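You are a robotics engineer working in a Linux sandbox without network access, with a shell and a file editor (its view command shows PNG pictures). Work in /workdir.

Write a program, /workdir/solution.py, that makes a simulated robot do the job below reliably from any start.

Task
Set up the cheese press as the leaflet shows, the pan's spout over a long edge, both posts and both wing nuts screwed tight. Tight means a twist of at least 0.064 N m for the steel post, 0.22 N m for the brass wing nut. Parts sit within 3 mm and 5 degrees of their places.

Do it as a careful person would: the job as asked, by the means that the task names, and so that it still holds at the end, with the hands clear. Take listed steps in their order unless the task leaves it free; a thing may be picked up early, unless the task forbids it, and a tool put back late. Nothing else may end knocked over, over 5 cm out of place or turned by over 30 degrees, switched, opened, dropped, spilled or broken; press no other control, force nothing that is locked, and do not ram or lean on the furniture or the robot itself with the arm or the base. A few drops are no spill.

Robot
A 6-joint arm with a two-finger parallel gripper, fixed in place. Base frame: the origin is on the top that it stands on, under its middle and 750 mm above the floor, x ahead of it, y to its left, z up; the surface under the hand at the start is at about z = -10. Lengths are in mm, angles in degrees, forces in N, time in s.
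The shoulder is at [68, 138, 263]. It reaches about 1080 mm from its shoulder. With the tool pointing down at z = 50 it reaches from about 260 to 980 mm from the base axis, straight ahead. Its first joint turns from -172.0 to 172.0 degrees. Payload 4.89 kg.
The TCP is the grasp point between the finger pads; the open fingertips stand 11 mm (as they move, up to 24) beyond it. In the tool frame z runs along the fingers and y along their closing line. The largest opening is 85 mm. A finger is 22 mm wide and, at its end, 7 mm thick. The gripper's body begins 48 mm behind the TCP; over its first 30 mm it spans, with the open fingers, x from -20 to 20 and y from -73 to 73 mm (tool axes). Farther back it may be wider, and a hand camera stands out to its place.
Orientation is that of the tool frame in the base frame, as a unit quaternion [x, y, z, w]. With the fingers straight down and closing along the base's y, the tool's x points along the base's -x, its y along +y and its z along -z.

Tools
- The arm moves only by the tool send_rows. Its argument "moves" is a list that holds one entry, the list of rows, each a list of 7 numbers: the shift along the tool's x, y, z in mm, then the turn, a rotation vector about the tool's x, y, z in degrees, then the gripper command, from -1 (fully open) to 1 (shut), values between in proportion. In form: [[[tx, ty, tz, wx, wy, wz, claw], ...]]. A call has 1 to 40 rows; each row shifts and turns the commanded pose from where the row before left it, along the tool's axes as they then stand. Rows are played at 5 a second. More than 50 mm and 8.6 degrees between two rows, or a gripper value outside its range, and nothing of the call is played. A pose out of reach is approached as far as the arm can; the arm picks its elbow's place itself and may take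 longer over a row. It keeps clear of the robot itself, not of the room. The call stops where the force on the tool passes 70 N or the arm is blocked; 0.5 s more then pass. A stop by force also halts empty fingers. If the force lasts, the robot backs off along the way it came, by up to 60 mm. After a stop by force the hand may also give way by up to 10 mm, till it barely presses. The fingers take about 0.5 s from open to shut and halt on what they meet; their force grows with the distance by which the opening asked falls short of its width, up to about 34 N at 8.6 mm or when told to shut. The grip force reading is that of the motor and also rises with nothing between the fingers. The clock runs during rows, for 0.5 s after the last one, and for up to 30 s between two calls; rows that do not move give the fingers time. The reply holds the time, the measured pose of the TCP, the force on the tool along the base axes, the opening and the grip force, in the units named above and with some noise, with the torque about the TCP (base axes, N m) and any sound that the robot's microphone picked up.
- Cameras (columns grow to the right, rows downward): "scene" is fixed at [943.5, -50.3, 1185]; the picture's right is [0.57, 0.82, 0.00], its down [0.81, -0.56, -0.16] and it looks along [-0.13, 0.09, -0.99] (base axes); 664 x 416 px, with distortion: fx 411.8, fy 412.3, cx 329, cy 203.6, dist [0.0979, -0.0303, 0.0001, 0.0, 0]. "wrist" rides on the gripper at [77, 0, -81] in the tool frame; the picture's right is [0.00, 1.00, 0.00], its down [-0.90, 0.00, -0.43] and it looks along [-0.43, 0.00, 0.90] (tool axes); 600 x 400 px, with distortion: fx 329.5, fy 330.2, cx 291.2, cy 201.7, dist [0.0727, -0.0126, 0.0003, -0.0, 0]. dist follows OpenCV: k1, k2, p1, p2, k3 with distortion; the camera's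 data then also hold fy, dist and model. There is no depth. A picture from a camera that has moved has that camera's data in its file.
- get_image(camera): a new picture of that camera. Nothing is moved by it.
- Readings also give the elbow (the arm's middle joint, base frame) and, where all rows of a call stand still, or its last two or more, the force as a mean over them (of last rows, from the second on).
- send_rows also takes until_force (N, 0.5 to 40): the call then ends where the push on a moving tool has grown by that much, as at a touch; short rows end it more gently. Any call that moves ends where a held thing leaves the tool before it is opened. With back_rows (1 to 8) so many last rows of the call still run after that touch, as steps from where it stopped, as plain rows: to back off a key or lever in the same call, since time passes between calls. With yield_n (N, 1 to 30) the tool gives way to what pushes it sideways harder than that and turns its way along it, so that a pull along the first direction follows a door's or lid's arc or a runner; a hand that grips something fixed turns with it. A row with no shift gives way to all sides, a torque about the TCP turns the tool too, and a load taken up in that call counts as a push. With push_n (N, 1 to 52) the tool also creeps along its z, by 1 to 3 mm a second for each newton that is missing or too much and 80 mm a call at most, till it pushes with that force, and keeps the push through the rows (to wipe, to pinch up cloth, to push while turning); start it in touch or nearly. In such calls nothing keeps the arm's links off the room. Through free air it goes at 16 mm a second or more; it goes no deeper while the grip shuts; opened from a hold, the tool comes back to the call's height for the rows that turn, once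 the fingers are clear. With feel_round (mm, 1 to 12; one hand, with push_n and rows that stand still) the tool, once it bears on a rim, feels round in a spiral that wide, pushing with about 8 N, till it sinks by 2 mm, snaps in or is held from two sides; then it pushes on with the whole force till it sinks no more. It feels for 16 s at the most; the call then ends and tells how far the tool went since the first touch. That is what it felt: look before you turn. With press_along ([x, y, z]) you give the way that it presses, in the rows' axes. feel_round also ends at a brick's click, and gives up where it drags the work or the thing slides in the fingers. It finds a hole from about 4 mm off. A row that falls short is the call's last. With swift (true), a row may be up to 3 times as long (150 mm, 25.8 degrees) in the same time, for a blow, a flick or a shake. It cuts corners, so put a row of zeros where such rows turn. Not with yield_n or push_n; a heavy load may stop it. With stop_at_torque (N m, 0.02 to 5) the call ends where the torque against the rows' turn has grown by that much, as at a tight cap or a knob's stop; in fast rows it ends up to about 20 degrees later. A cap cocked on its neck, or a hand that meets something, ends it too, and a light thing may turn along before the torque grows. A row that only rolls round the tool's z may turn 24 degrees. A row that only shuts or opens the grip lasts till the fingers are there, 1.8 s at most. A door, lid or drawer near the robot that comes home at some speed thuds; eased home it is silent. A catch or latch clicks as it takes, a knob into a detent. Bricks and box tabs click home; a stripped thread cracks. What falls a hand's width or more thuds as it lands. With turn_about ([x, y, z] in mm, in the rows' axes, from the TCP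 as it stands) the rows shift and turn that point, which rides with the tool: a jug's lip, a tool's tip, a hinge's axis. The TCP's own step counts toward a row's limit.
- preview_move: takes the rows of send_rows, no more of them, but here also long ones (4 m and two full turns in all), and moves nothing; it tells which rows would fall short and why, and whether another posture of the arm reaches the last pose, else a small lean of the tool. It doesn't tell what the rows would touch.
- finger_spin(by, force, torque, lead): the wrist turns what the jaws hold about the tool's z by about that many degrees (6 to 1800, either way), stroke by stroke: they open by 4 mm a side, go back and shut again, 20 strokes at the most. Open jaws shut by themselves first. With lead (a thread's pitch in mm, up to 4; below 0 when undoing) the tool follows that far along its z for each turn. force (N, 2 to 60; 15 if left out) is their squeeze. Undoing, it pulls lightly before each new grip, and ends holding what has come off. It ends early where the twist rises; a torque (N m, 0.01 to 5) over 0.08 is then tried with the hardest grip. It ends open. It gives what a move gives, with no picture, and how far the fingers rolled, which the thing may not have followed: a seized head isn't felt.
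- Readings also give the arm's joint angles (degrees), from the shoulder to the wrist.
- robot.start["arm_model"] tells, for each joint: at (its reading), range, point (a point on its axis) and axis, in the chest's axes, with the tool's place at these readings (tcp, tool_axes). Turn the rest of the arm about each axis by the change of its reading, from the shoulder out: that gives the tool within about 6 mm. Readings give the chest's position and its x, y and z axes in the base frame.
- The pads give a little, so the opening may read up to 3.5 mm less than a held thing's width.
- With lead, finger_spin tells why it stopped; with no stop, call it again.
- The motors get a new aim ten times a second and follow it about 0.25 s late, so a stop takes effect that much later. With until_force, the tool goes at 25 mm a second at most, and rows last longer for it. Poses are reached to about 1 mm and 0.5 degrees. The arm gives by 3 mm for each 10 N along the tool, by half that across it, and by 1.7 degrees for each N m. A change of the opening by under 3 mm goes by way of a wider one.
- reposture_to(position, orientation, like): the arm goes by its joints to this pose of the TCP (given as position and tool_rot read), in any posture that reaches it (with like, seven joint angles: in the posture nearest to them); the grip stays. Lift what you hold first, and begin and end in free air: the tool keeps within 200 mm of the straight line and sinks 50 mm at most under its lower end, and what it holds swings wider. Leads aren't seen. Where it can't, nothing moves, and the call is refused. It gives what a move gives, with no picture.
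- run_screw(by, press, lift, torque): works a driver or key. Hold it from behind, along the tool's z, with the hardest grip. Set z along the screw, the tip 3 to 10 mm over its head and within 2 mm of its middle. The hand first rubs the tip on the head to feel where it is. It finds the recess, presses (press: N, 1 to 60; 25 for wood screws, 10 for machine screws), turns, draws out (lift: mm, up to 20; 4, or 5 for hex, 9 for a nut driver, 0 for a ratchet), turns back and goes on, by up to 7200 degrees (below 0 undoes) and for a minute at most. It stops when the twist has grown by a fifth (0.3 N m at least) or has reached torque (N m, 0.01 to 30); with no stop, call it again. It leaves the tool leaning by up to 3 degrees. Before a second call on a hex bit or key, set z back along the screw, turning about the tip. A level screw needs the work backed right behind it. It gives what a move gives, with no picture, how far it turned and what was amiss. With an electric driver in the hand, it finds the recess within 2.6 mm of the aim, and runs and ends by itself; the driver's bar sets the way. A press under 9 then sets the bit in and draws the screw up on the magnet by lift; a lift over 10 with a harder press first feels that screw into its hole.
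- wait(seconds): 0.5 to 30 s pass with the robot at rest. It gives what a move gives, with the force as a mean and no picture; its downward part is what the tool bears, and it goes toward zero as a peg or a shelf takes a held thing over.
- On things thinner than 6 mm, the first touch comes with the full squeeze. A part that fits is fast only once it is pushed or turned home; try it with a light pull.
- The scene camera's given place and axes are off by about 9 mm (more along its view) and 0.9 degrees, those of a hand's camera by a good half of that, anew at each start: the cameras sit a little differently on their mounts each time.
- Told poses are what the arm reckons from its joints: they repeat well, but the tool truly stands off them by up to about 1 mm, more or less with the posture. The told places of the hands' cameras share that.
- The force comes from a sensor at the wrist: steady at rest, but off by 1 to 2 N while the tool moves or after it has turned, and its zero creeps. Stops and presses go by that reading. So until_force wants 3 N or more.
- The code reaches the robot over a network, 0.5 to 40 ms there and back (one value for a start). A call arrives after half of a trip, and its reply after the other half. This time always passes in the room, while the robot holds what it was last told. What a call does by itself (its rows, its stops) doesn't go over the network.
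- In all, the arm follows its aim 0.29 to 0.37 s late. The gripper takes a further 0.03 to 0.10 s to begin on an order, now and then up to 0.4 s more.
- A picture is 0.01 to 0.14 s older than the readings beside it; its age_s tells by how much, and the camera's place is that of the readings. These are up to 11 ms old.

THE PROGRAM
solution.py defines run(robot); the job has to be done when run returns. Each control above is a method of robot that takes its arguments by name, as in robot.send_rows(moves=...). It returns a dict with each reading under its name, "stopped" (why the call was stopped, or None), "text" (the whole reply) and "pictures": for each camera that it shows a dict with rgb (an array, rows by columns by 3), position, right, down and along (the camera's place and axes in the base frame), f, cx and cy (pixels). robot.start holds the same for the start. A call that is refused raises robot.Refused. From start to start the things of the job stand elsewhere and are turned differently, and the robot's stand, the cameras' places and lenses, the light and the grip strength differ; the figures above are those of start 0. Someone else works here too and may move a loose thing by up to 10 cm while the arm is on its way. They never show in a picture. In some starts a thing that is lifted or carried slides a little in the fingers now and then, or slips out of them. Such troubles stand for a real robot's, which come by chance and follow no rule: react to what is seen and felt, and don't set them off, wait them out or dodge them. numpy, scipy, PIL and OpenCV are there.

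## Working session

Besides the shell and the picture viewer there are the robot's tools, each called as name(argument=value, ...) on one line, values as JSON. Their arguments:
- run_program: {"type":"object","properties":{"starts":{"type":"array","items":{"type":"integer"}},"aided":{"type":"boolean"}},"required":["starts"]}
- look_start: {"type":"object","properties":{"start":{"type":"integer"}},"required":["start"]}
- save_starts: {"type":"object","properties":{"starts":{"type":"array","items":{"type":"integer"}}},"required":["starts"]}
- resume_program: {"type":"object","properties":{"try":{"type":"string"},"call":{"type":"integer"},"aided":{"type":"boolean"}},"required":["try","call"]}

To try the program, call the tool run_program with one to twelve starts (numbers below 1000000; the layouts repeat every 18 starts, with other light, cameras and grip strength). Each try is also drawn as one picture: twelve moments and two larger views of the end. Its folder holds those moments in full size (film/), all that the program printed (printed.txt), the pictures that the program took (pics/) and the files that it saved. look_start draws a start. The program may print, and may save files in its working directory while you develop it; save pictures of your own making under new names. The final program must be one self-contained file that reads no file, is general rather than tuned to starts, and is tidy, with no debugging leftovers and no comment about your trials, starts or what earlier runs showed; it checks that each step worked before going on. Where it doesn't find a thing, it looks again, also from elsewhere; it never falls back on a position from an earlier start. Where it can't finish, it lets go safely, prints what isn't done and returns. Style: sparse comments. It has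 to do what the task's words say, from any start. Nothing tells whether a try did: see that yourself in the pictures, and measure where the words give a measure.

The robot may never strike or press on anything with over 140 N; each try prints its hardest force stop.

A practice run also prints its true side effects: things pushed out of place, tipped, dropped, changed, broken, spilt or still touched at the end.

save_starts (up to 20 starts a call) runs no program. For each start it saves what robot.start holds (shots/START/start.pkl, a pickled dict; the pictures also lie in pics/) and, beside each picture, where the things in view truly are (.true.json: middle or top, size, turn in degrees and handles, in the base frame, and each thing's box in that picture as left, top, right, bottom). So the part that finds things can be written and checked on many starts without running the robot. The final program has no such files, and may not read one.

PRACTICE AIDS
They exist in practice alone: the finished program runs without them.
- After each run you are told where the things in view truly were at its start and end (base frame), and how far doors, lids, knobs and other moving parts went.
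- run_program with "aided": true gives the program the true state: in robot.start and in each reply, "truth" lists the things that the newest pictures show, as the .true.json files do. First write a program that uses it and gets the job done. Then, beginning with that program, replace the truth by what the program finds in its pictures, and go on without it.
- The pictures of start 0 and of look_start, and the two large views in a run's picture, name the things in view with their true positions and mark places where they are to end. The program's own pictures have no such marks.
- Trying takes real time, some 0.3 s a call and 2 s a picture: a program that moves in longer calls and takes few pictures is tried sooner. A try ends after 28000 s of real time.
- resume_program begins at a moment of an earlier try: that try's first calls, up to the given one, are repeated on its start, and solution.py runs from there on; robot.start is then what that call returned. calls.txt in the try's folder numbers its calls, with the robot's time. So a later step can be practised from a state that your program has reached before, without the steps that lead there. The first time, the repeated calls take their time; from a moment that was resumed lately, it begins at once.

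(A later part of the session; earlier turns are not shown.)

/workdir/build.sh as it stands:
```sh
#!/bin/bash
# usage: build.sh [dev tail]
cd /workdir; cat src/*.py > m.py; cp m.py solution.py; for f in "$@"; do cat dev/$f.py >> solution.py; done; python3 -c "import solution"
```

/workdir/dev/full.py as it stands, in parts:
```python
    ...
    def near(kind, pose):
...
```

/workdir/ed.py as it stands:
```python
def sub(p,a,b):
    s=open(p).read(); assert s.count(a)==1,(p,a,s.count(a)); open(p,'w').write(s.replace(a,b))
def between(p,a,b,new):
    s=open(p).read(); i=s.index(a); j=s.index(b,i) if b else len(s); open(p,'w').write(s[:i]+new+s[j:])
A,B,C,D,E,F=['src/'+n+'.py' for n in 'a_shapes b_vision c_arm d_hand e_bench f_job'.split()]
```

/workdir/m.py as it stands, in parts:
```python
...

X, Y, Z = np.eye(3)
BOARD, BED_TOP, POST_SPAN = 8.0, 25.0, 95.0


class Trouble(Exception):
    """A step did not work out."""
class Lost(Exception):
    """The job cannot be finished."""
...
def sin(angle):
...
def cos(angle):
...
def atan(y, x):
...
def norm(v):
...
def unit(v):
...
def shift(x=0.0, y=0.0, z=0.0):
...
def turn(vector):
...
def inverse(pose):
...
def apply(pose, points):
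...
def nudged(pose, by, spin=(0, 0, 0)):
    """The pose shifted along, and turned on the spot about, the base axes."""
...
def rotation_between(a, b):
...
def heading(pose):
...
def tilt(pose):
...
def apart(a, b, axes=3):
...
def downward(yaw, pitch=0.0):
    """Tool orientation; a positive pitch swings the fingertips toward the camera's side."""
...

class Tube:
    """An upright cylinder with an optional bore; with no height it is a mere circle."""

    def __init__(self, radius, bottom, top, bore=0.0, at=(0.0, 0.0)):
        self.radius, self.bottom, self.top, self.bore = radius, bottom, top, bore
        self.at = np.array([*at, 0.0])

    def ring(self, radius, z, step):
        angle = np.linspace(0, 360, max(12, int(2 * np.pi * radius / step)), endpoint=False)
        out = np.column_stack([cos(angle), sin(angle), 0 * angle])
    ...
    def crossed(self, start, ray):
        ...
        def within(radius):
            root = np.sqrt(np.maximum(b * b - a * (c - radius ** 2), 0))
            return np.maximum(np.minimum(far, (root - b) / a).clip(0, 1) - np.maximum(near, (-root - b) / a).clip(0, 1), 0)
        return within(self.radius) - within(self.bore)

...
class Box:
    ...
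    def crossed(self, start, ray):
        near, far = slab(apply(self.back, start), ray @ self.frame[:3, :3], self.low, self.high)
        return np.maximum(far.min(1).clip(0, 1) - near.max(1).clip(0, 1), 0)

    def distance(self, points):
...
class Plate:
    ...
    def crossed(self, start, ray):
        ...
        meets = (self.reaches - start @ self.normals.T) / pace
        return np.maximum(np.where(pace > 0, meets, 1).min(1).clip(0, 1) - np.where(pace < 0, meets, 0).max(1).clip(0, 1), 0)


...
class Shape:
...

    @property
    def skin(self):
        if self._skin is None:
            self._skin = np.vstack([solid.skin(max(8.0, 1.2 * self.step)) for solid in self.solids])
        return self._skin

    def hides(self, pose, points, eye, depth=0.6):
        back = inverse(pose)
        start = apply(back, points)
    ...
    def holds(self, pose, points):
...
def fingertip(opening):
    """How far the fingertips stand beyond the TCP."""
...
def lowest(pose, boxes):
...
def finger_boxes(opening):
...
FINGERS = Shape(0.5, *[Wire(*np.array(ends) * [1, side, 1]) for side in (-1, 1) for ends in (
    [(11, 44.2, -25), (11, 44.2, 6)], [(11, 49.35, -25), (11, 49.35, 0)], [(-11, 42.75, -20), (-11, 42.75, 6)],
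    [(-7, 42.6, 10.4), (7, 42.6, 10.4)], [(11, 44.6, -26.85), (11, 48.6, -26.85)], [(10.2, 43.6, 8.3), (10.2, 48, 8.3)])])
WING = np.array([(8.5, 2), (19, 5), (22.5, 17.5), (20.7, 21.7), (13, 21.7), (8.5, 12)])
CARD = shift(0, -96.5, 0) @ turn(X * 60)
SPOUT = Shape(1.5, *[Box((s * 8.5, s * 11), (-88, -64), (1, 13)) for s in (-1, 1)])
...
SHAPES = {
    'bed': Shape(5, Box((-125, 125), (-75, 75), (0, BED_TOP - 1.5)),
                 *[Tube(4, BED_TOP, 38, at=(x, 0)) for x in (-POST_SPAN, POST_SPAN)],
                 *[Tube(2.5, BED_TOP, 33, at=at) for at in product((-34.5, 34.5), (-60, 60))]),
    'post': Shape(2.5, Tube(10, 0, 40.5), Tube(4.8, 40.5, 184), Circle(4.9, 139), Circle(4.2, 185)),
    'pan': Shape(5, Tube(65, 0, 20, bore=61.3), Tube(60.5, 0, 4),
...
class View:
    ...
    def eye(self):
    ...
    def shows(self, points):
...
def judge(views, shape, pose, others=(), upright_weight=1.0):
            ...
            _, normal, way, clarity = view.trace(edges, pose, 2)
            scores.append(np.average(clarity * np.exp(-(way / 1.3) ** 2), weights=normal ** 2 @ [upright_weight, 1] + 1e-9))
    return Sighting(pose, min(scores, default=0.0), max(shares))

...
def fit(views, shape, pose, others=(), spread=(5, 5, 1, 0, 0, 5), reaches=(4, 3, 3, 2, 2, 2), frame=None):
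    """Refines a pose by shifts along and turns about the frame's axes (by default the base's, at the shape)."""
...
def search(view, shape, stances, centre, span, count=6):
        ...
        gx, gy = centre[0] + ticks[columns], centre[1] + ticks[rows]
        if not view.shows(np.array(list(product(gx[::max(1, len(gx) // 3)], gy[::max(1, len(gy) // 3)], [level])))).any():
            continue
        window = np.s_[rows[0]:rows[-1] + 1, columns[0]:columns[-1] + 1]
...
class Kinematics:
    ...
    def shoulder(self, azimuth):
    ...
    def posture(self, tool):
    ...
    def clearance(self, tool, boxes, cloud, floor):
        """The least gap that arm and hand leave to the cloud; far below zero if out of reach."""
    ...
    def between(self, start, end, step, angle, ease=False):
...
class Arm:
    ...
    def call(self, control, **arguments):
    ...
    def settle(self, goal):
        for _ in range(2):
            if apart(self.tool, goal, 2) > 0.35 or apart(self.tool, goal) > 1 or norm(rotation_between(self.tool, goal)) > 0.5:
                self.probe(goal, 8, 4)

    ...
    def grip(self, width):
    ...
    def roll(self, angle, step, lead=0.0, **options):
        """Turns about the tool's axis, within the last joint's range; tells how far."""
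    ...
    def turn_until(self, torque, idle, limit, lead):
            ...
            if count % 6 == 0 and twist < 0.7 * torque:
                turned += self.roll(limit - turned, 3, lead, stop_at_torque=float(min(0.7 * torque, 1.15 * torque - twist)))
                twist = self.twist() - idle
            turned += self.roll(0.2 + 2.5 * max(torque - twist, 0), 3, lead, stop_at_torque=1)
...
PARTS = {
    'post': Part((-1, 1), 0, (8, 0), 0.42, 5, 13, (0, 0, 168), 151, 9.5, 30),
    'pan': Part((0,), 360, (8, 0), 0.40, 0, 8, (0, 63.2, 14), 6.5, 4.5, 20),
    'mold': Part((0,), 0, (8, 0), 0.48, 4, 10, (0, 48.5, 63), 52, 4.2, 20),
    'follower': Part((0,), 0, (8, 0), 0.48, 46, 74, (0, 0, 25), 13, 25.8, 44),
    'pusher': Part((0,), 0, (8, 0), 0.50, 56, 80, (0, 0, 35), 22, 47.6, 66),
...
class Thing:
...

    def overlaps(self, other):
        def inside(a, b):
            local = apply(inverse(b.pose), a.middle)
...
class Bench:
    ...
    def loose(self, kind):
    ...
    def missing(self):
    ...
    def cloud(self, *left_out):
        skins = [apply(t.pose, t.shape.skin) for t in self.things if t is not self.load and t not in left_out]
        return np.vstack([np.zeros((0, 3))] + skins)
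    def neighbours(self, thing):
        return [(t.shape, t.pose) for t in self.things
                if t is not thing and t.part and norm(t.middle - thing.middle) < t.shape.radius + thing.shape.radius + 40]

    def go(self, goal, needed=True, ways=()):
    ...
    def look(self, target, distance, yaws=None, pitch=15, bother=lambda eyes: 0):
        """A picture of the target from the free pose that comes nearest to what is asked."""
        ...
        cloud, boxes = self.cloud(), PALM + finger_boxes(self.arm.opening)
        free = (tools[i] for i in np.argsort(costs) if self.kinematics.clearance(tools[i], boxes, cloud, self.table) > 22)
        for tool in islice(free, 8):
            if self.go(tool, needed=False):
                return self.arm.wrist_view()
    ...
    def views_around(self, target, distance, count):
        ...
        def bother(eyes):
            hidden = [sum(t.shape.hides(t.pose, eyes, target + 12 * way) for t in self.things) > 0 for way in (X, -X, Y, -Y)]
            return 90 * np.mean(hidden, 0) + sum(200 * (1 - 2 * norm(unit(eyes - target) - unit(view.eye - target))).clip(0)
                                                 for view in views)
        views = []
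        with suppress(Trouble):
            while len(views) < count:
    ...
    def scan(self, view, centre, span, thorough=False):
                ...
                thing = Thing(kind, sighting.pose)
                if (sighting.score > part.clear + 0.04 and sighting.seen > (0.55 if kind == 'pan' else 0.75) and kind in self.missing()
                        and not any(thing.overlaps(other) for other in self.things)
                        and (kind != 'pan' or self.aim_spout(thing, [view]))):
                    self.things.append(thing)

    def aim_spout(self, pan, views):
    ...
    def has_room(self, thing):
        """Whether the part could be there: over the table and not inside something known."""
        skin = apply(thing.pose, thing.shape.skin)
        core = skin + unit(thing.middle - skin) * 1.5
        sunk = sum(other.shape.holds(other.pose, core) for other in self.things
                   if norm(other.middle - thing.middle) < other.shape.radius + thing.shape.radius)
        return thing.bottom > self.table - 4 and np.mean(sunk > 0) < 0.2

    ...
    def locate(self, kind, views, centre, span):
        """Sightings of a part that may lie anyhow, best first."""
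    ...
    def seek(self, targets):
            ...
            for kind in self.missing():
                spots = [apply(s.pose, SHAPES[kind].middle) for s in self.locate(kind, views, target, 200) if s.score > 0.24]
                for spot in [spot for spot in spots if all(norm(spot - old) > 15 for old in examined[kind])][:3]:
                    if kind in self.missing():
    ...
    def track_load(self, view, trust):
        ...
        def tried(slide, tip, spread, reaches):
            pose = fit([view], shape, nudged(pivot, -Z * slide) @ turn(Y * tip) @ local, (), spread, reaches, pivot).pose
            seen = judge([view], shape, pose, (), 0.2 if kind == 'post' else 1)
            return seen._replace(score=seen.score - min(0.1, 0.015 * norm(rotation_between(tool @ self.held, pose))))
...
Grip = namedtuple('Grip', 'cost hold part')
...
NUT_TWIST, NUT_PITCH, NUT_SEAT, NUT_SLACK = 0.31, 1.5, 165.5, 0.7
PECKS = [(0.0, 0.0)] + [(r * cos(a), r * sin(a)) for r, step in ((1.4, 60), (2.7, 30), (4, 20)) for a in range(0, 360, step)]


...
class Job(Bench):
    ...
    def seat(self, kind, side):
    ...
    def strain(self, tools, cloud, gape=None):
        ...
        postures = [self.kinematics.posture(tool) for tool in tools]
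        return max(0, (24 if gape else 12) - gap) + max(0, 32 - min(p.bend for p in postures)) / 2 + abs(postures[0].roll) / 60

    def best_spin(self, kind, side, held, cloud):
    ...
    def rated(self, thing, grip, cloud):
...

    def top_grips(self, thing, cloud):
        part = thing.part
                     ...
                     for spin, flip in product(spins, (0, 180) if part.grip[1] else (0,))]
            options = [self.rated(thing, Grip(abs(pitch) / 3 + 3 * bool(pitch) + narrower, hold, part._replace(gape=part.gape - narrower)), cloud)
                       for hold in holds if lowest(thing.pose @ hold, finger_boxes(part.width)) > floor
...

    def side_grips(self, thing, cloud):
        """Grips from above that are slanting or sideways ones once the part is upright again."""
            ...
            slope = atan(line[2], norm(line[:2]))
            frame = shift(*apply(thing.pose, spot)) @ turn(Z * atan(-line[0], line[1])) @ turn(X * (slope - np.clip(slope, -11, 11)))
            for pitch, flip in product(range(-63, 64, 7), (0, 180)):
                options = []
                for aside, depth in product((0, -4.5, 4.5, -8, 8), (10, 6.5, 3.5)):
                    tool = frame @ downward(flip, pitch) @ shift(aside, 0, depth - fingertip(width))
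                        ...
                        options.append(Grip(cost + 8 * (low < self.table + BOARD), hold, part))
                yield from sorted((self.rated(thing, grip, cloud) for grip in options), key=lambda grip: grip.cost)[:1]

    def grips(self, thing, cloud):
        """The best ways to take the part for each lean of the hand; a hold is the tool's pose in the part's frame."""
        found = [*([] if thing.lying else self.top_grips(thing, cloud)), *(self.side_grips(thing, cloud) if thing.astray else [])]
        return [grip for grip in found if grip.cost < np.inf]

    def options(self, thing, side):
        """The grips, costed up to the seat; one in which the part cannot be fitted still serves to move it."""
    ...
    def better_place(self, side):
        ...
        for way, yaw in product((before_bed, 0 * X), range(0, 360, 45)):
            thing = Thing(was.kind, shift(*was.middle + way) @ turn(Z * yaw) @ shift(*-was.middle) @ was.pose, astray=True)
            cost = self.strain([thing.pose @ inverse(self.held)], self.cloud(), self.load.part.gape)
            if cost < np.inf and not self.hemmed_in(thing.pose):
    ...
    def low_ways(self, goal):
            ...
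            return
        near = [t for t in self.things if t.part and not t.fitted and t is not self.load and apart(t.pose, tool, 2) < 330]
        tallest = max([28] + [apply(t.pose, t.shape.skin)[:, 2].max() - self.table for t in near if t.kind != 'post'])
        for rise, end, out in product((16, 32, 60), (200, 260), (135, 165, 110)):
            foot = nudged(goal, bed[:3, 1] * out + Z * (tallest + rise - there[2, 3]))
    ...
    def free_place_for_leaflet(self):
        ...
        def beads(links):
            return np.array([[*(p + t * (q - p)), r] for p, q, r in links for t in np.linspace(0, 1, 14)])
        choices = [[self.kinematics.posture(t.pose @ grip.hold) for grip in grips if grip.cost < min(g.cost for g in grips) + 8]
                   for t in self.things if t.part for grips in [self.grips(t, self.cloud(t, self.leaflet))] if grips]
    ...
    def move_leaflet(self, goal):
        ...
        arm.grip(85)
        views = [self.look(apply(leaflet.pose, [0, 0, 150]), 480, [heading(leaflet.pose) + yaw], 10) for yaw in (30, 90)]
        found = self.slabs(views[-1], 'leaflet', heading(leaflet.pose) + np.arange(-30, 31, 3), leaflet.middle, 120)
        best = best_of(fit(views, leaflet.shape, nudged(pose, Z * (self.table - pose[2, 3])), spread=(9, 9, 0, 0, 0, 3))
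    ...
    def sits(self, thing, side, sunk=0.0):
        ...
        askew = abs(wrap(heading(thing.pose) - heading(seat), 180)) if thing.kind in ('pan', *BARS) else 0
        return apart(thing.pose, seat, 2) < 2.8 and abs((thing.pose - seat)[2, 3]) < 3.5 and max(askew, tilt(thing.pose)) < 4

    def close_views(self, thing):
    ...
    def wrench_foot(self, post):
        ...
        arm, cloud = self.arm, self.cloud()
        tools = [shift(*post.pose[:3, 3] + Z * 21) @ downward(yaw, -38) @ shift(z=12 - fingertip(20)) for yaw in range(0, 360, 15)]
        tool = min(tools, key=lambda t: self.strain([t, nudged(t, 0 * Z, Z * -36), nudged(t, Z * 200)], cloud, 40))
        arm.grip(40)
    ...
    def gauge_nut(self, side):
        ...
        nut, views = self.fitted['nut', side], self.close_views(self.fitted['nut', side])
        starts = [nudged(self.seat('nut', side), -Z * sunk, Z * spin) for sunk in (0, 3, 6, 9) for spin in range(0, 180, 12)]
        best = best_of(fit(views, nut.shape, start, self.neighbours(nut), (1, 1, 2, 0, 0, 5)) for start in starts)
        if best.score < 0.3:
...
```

```bash
cd /workdir; cat > e4.py <<'E'
from ed import *
sub(A,"""            return np.maximum(np.minimum(far, (root - b) / a).clip(0, 1) - np.maximum(near, (-root - b) / a).clip(0, 1), 0)
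""","""            return stretch(np.maximum(near, (-root - b) / a), np.minimum(far, (root - b) / a))
""")
sub(A,"""        return np.maximum(far.min(1).clip(0, 1) - near.max(1).clip(0, 1), 0)
""","""        return stretch(near.max(1), far.min(1))
""")
sub(A,"""        return np.maximum(np.where(pace > 0, meets, 1).min(1).clip(0, 1) - np.where(pace < 0, meets, 0).max(1).clip(0, 1), 0)
""","""        return stretch(np.where(pace < 0, meets, 0).max(1), np.where(pace > 0, meets, 1).min(1))
""")
sub(A,'''class Tube:
''','''def stretch(near, far):
    """The share of a ray, which runs from 0 to 1, that lies between near and far."""
    return np.maximum(far.clip(0, 1) - near.clip(0, 1), 0)


class Tube:
''')
sub(A,"""    [(11, 44.2, -25), (11, 44.2, 6)], [(11, 49.35, -25), (11, 49.35, 0)], [(-11, 42.75, -20), (-11, 42.75, 6)],
    [(-7, 42.6, 10.4), (7, 42.6, 10.4)], [(11, 44.6, -26.85), (11, 48.6, -26.85)], [(10.2, 43.6, 8.3), (10.2, 48, 8.3)])])
""","""    [(11, 44.2, -25), (11, 44.2, 6)], [(11, 49.35, -25), (11, 49.35, 0)],
    [(-11, 42.75, -20), (-11, 42.75, 6)], [(-7, 42.6, 10.4), (7, 42.6, 10.4)],
    [(11, 44.6, -26.85), (11, 48.6, -26.85)], [(10.2, 43.6, 8.3), (10.2, 48, 8.3)])])
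""")
sub(B,"""            scores.append(np.average(clarity * np.exp(-(way / 1.3) ** 2), weights=normal ** 2 @ [upright_weight, 1] + 1e-9))
""","""            weights = normal ** 2 @ [upright_weight, 1] + 1e-9
            scores.append(np.average(clarity * np.exp(-(way / 1.3) ** 2), weights=weights))
""")
sub(B,"""        if not view.shows(np.array(list(product(gx[::max(1, len(gx) // 3)], gy[::max(1, len(gy) // 3)], [level])))).any():
""","""        probes = list(product(gx[::max(1, len(gx) // 3)], gy[::max(1, len(gy) // 3)], [level]))
        if not view.shows(np.array(probes)).any():
""")
sub(D,"""            if apart(self.tool, goal, 2) > 0.35 or apart(self.tool, goal) > 1 or norm(rotation_between(self.tool, goal)) > 0.5:
""","""            tool = self.tool
            if apart(tool, goal, 2) > 0.35 or apart(tool, goal) > 1 or norm(rotation_between(tool, goal)) > 0.5:
""")
sub(D,"""                turned += self.roll(limit - turned, 3, lead, stop_at_torque=float(min(0.7 * torque, 1.15 * torque - twist)))
""","""                rise = float(min(0.7 * torque, 1.15 * torque - twist))
                turned += self.roll(limit - turned, 3, lead, stop_at_torque=rise)
""")
sub(E,"""        return [(t.shape, t.pose) for t in self.things
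                if t is not thing and t.part and norm(t.middle - thing.middle) < t.shape.radius + thing.shape.radius + 40]
""","""        return [(t.shape, t.pose) for t in self.things if t is not thing and t.part and t.near(thing, 40)]
""")
sub(E,"""    def overlaps(self, other):
""","""    def near(self, other, gap=0.0):
        return norm(self.middle - other.middle) < self.shape.radius + other.shape.radius + gap

    def overlaps(self, other):
""")
sub(E,"""        sunk = sum(other.shape.holds(other.pose, core) for other in self.things
                   if norm(other.middle - thing.middle) < other.shape.radius + thing.shape.radius)
""","""        sunk = sum(other.shape.holds(other.pose, core) for other in self.things if other.near(thing))
""")
sub(E,"""        free = (tools[i] for i in np.argsort(costs) if self.kinematics.clearance(tools[i], boxes, cloud, self.table) > 22)
""","""        free = (tools[i] for i in np.argsort(costs)
                if self.kinematics.clearance(tools[i], boxes, cloud, self.table) > 22)
""")
between(E,"            hidden = [sum(t.shape.hides","        views = []\n","""            hidden = [sum(t.shape.hides(t.pose, eyes, target + 12 * way) for t in self.things) > 0 for way in SIDEWAYS]
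            unlike = [norm(unit(eyes - target) - unit(view.eye - target)) for view in views]
            return 90 * np.mean(hidden, 0) + sum(200 * (1 - 2 * u).clip(0) for u in unlike)
""")
sub(E,"for way in (X, -X, Y, -Y)]","for way in SIDEWAYS]")
sub(A,"X, Y, Z = np.eye(3)\n","X, Y, Z = np.eye(3)\nSIDEWAYS = X, -X, Y, -Y\n")
sub(E,"""                if (sighting.score > part.clear + 0.04 and sighting.seen > (0.55 if kind == 'pan' else 0.75) and kind in self.missing()
                        and not any(thing.overlaps(other) for other in self.things)
                        and (kind != 'pan' or self.aim_spout(thing, [view]))):
""","""                clear = sighting.score > part.clear + 0.04 and sighting.seen > (0.55 if kind == 'pan' else 0.75)
                new = kind in self.missing() and not any(thing.overlaps(other) for other in self.things)
                if clear and new and (kind != 'pan' or self.aim_spout(thing, [view])):
""")
sub(E,"""                spots = [apply(s.pose, SHAPES[kind].middle) for s in self.locate(kind, views, target, 200) if s.score > 0.24]
""","""                found = self.locate(kind, views, target, 200)
                spots = [apply(s.pose, SHAPES[kind].middle) for s in found if s.score > 0.24]
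""")
sub(E,"""            pose = fit([view], shape, nudged(pivot, -Z * slide) @ turn(Y * tip) @ local, (), spread, reaches, pivot).pose
""","""            start = nudged(pivot, -Z * slide) @ turn(Y * tip) @ local
            pose = fit([view], shape, start, (), spread, reaches, pivot).pose
""")
sub(F,"""PECKS = [(0.0, 0.0)] + [(r * cos(a), r * sin(a)) for r, step in ((1.4, 60), (2.7, 30), (4, 20)) for a in range(0, 360, step)]
""","""PECKS = [(r * cos(a), r * sin(a)) for r, step in ((0, 360), (1.4, 60), (2.7, 30), (4, 20)) for a in range(0, 360, step)]
""")
sub(F,"""        return max(0, (24 if gape else 12) - gap) + max(0, 32 - min(p.bend for p in postures)) / 2 + abs(postures[0].roll) / 60
""","""        stretched = max(0, 32 - min(posture.bend for posture in postures))
        return max(0, (24 if gape else 12) - gap) + stretched / 2 + abs(postures[0].roll) / 60
""")
between(F,"            options = [self.rated(thing, Grip(abs(pitch) / 3","    def side_grips","""            cost = abs(pitch) / 3 + 3 * bool(pitch)
            yield [Grip(cost + narrower, hold, part._replace(gape=part.gape - narrower))
                   for hold in holds if lowest(thing.pose @ hold, finger_boxes(part.width)) > floor
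                   for narrower in ((0, 8) if thing.astray else (0,))]

""")
sub(F,"""            frame = shift(*apply(thing.pose, spot)) @ turn(Z * atan(-line[0], line[1])) @ turn(X * (slope - np.clip(slope, -11, 11)))
""","""            bank = slope - np.clip(slope, -11, 11)
            frame = shift(*apply(thing.pose, spot)) @ turn(Z * atan(-line[0], line[1])) @ turn(X * bank)
""")
sub(F,"""                yield from sorted((self.rated(thing, grip, cloud) for grip in options), key=lambda grip: grip.cost)[:1]
""","""                yield options
""")
between(F,"        found = [*([] if thing.lying","    def options(","""        groups = [] if thing.lying else list(self.top_grips(thing, cloud))
        groups += self.side_grips(thing, cloud) if thing.astray else []
        best = [min((self.rated(thing, grip, cloud) for grip in group), key=lambda grip: grip.cost)
                for group in groups if group]
        return [grip for grip in best if grip.cost < np.inf]

""")
s=open(F).read().replace("top_grips(thing, cloud)","top_grips(thing)").replace("side_grips(thing, cloud)","side_grips(thing)").replace("top_grips(self, thing, cloud)","top_grips(self, thing)").replace("side_grips(self, thing, cloud)","side_grips(self, thing)"); open(F,'w').write(s)
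sub(F,"""            thing = Thing(was.kind, shift(*was.middle + way) @ turn(Z * yaw) @ shift(*-was.middle) @ was.pose, astray=True)
""","""            change = shift(*was.middle + way) @ turn(Z * yaw) @ shift(*-was.middle)
            thing = Thing(was.kind, change @ was.pose, astray=True)
""")
sub(F,"""        near = [t for t in self.things if t.part and not t.fitted and t is not self.load and apart(t.pose, tool, 2) < 330]
        tallest = max([28] + [apply(t.pose, t.shape.skin)[:, 2].max() - self.table for t in near if t.kind != 'post'])
""","""        loose = [t for kind in PARTS if kind != 'post' for t in self.loose(kind) if t is not self.load]
        tallest = max([28] + [t.skin[:, 2].max() - self.table for t in loose if apart(t.pose, tool, 2) < 330])
""")
sub(E,"""    @property
    def bottom(self):
        return apply(self.pose, self.shape.skin)[:, 2].min()
""","""    @property
    def skin(self):
        return apply(self.pose, self.shape.skin)

    @property
    def bottom(self):
        return self.skin[:, 2].min()
""")
sub(E,"""        skins = [apply(t.pose, t.shape.skin) for t""","""        skins = [t.skin for t""")
sub(E,"""        skin = apply(thing.pose, thing.shape.skin)
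        core = skin + unit(thing.middle - skin) * 1.5
""","""        core = thing.skin + unit(thing.middle - thing.skin) * 1.5
""")
between(F,"        choices = [[self.kinematics.posture","        options = []\n        for x, y, yaw","""
        def postures(thing):
            grips = self.grips(thing, self.cloud(thing, self.leaflet))
            good = [grip for grip in grips if grip.cost < min(other.cost for other in grips) + 8]
            return [self.kinematics.posture(thing.pose @ grip.hold) for grip in good]

        choices = list(filter(None, (postures(thing) for thing in self.things if thing.part)))
        lookouts = [shift(*apply(self.bed.pose, [x, 0, 340])) @ downward(0) for x in (-380, 380)]
        azimuths = [p.azimuth for p in [*(c[0] for c in choices), *map(self.kinematics.posture, lookouts)] if p]
        sweep = [self.kinematics.shoulder(azimuth) for azimuth in np.arange(min(azimuths) - 10, max(azimuths) + 5, 3)]
        reaches = [[beads(posture.links) for posture in choice] for choice in choices] + [[beads(sweep)]]
""")
sub(F,"""        views = [self.look(apply(leaflet.pose, [0, 0, 150]), 480, [heading(leaflet.pose) + yaw], 10) for yaw in (30, 90)]
""","""        views = [self.look(apply(leaflet.pose, 150 * Z), 480, [heading(leaflet.pose) + yaw], 10) for yaw in (30, 90)]
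""")
sub(F,"""        return apart(thing.pose, seat, 2) < 2.8 and abs((thing.pose - seat)[2, 3]) < 3.5 and max(askew, tilt(thing.pose)) < 4
""","""        placed = apart(thing.pose, seat, 2) < 2.8 and abs((thing.pose - seat)[2, 3]) < 3.5
        return placed and max(askew, tilt(thing.pose)) < 4
""")
sub(F,"""        tools = [shift(*post.pose[:3, 3] + Z * 21) @ downward(yaw, -38) @ shift(z=12 - fingertip(20)) for yaw in range(0, 360, 15)]
""","""        foot = shift(*post.pose[:3, 3] + Z * 21)
        tools = [foot @ downward(yaw, -38) @ shift(z=12 - fingertip(20)) for yaw in range(0, 360, 15)]
""")
sub(F,"""        starts = [nudged(self.seat('nut', side), -Z * sunk, Z * spin) for sunk in (0, 3, 6, 9) for spin in range(0, 180, 12)]
""","""        seat = self.seat('nut', side)
        starts = [nudged(seat, -Z * sunk, Z * spin) for sunk, spin in product((0, 3, 6, 9), range(0, 180, 12))]
""")
E
python3 e4.py; ./build.sh log full; awk 'length>120' m.py; cat > unused.py <<'E'
import ast,re,collections
s=open('m.py').read(); t=ast.parse(s)
names=collections.Counter(re.findall(r'\w+',s))
for n in ast.walk(t):
    if isinstance(n,(ast.FunctionDef,ast.ClassDef)) and names[n.name]<2: print('def',n.name)
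    if isinstance(n,ast.alias) and names[(n.asname or n.name)]<2: print('import',n.name)
    if isinstance(n,ast.FunctionDef):
        st={x.id for x in ast.walk(n) if isinstance(x,ast.Name) and isinstance(x.ctx,ast.Store)}|{a.arg for a in n.args.args}
        ld={x.id for x in ast.walk(n) if isinstance(x,ast.Name) and isinstance(x.ctx,ast.Load)}
        if st-ld-{'_','self'}: print(n.name,st-ld-{'_','self'})
for n in t.body:
    if isinstance(n,ast.Assign):
        for x in ast.walk(n.targets[0]):
            if isinstance(x,ast.Name) and names[x.id]<2: print('const',x.id)
E
python3 unused.py; (timeout 500 python3 t9.py 1 12 & timeout 500 python3 t9.py 0 6; wait)
cat > dev/postdrop.py <<'E'


_pick, _install = Job.pick, Job.install
def _dropping_pick(job, kind, side):
    arm = job.arm
    if not hasattr(job, 'rng'):
        job.rng, job.orig, job.done = np.random.default_rng(int(os.getcwd().split('start')[-1].split('_')[0])), arm.play, set()
    rng = job.rng
    left = [int(rng.uniform(8, 42)) if (kind, side) not in job.done and rng.random() < CHANCE.get(kind, 0) else 9999]
    job.done.add((kind, side))
    def play(poses, hold=0, **o):
        if job.load and arm.held_width and len(poses) >= left[0] and not o:
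            n, left[0] = max(left[0], 1), 9999
            claws = [1.0] * n + [float(1 - 2 * (arm.opening + 3) / 85)] * 3
            ps = (poses + [poses[-1]] * 3)[:n + 3]
            rows = [[*map(float, (inverse(a) @ b)[:3, 3]), *map(float, rotation_between(a, b)), c] for a, b, c in zip([arm.tool, *ps], ps, claws)]
            for first in range(0, len(rows), 40):
                arm.call('send_rows', moves=[rows[first:first + 40]])
            arm.held_width = None
            raise Trouble(f'DROP at {(inverse(job.bed.pose) @ ps[n - 1] @ job.held)[:3, 3].round()}')
        if job.load:
            left[0] -= len(poses)
            if left[0] < 0:
                left[0] = 9999
        return job.orig(poses, hold, **o)
    arm.play = play
    _pick(job, kind, side)


def _stopping_install(job, kind, side):
    if kind == LAST:
        raise Lost('enough')
    _install(job, kind, side)


Job.pick, Job.install = _dropping_pick, _stopping_install
CHANCE, LAST = {'post': 1}, 'pan'
E
./build.sh log full postdrop
```

```text
limbs {'step', 'eye'}
limbs {'step', 'eye'}
skin {'step'}
limbs {'step', 'eye'}
crossed {'ray'}
1 pos:0/37 pos:0/33 pan:14/42 mol:17/39 fol:0/36 pus:0/38 bar:-/24 spr:0/41 spr:0/39 yok:-/23 was:6/47 was:-/27 nut:0/47 nut:0/41 0.3
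0 pos:0/37 pos:0/33 pan:3/39 mol:9/38 fol:1/37 pus:0/38 bar:-/34 spr:0/43 spr:2/43 yok:-/40 was:6/49 was:6/44 nut:0/46 nut:0/39 0.3
12 pos:0/37 pos:0/33 pan:14/43 mol:9/37 fol:0/36 pus:0/39 bar:-/25 spr:0/43 spr:3/40 yok:-/24 was:14/49 was:-/27 nut:0/46 nut:0/41 0.1
6 pos:0/36 pos:0/32 pan:1/40 mol:1/37 fol:1/37 pus:0/38 bar:-/35 spr:0/43 spr:0/40 yok:-/40 was:6/48 was:6/42 nut:0/47 nut:0/40 0.1
```

```bash
cd /workdir; tail -3 solution.py; ls runs | tail -2
```

```text
Job.pick, Job.install = _dropping_pick, _stopping_install
CHANCE, LAST = {'post': 1}, 'pan'
021_start131
022_start120
```

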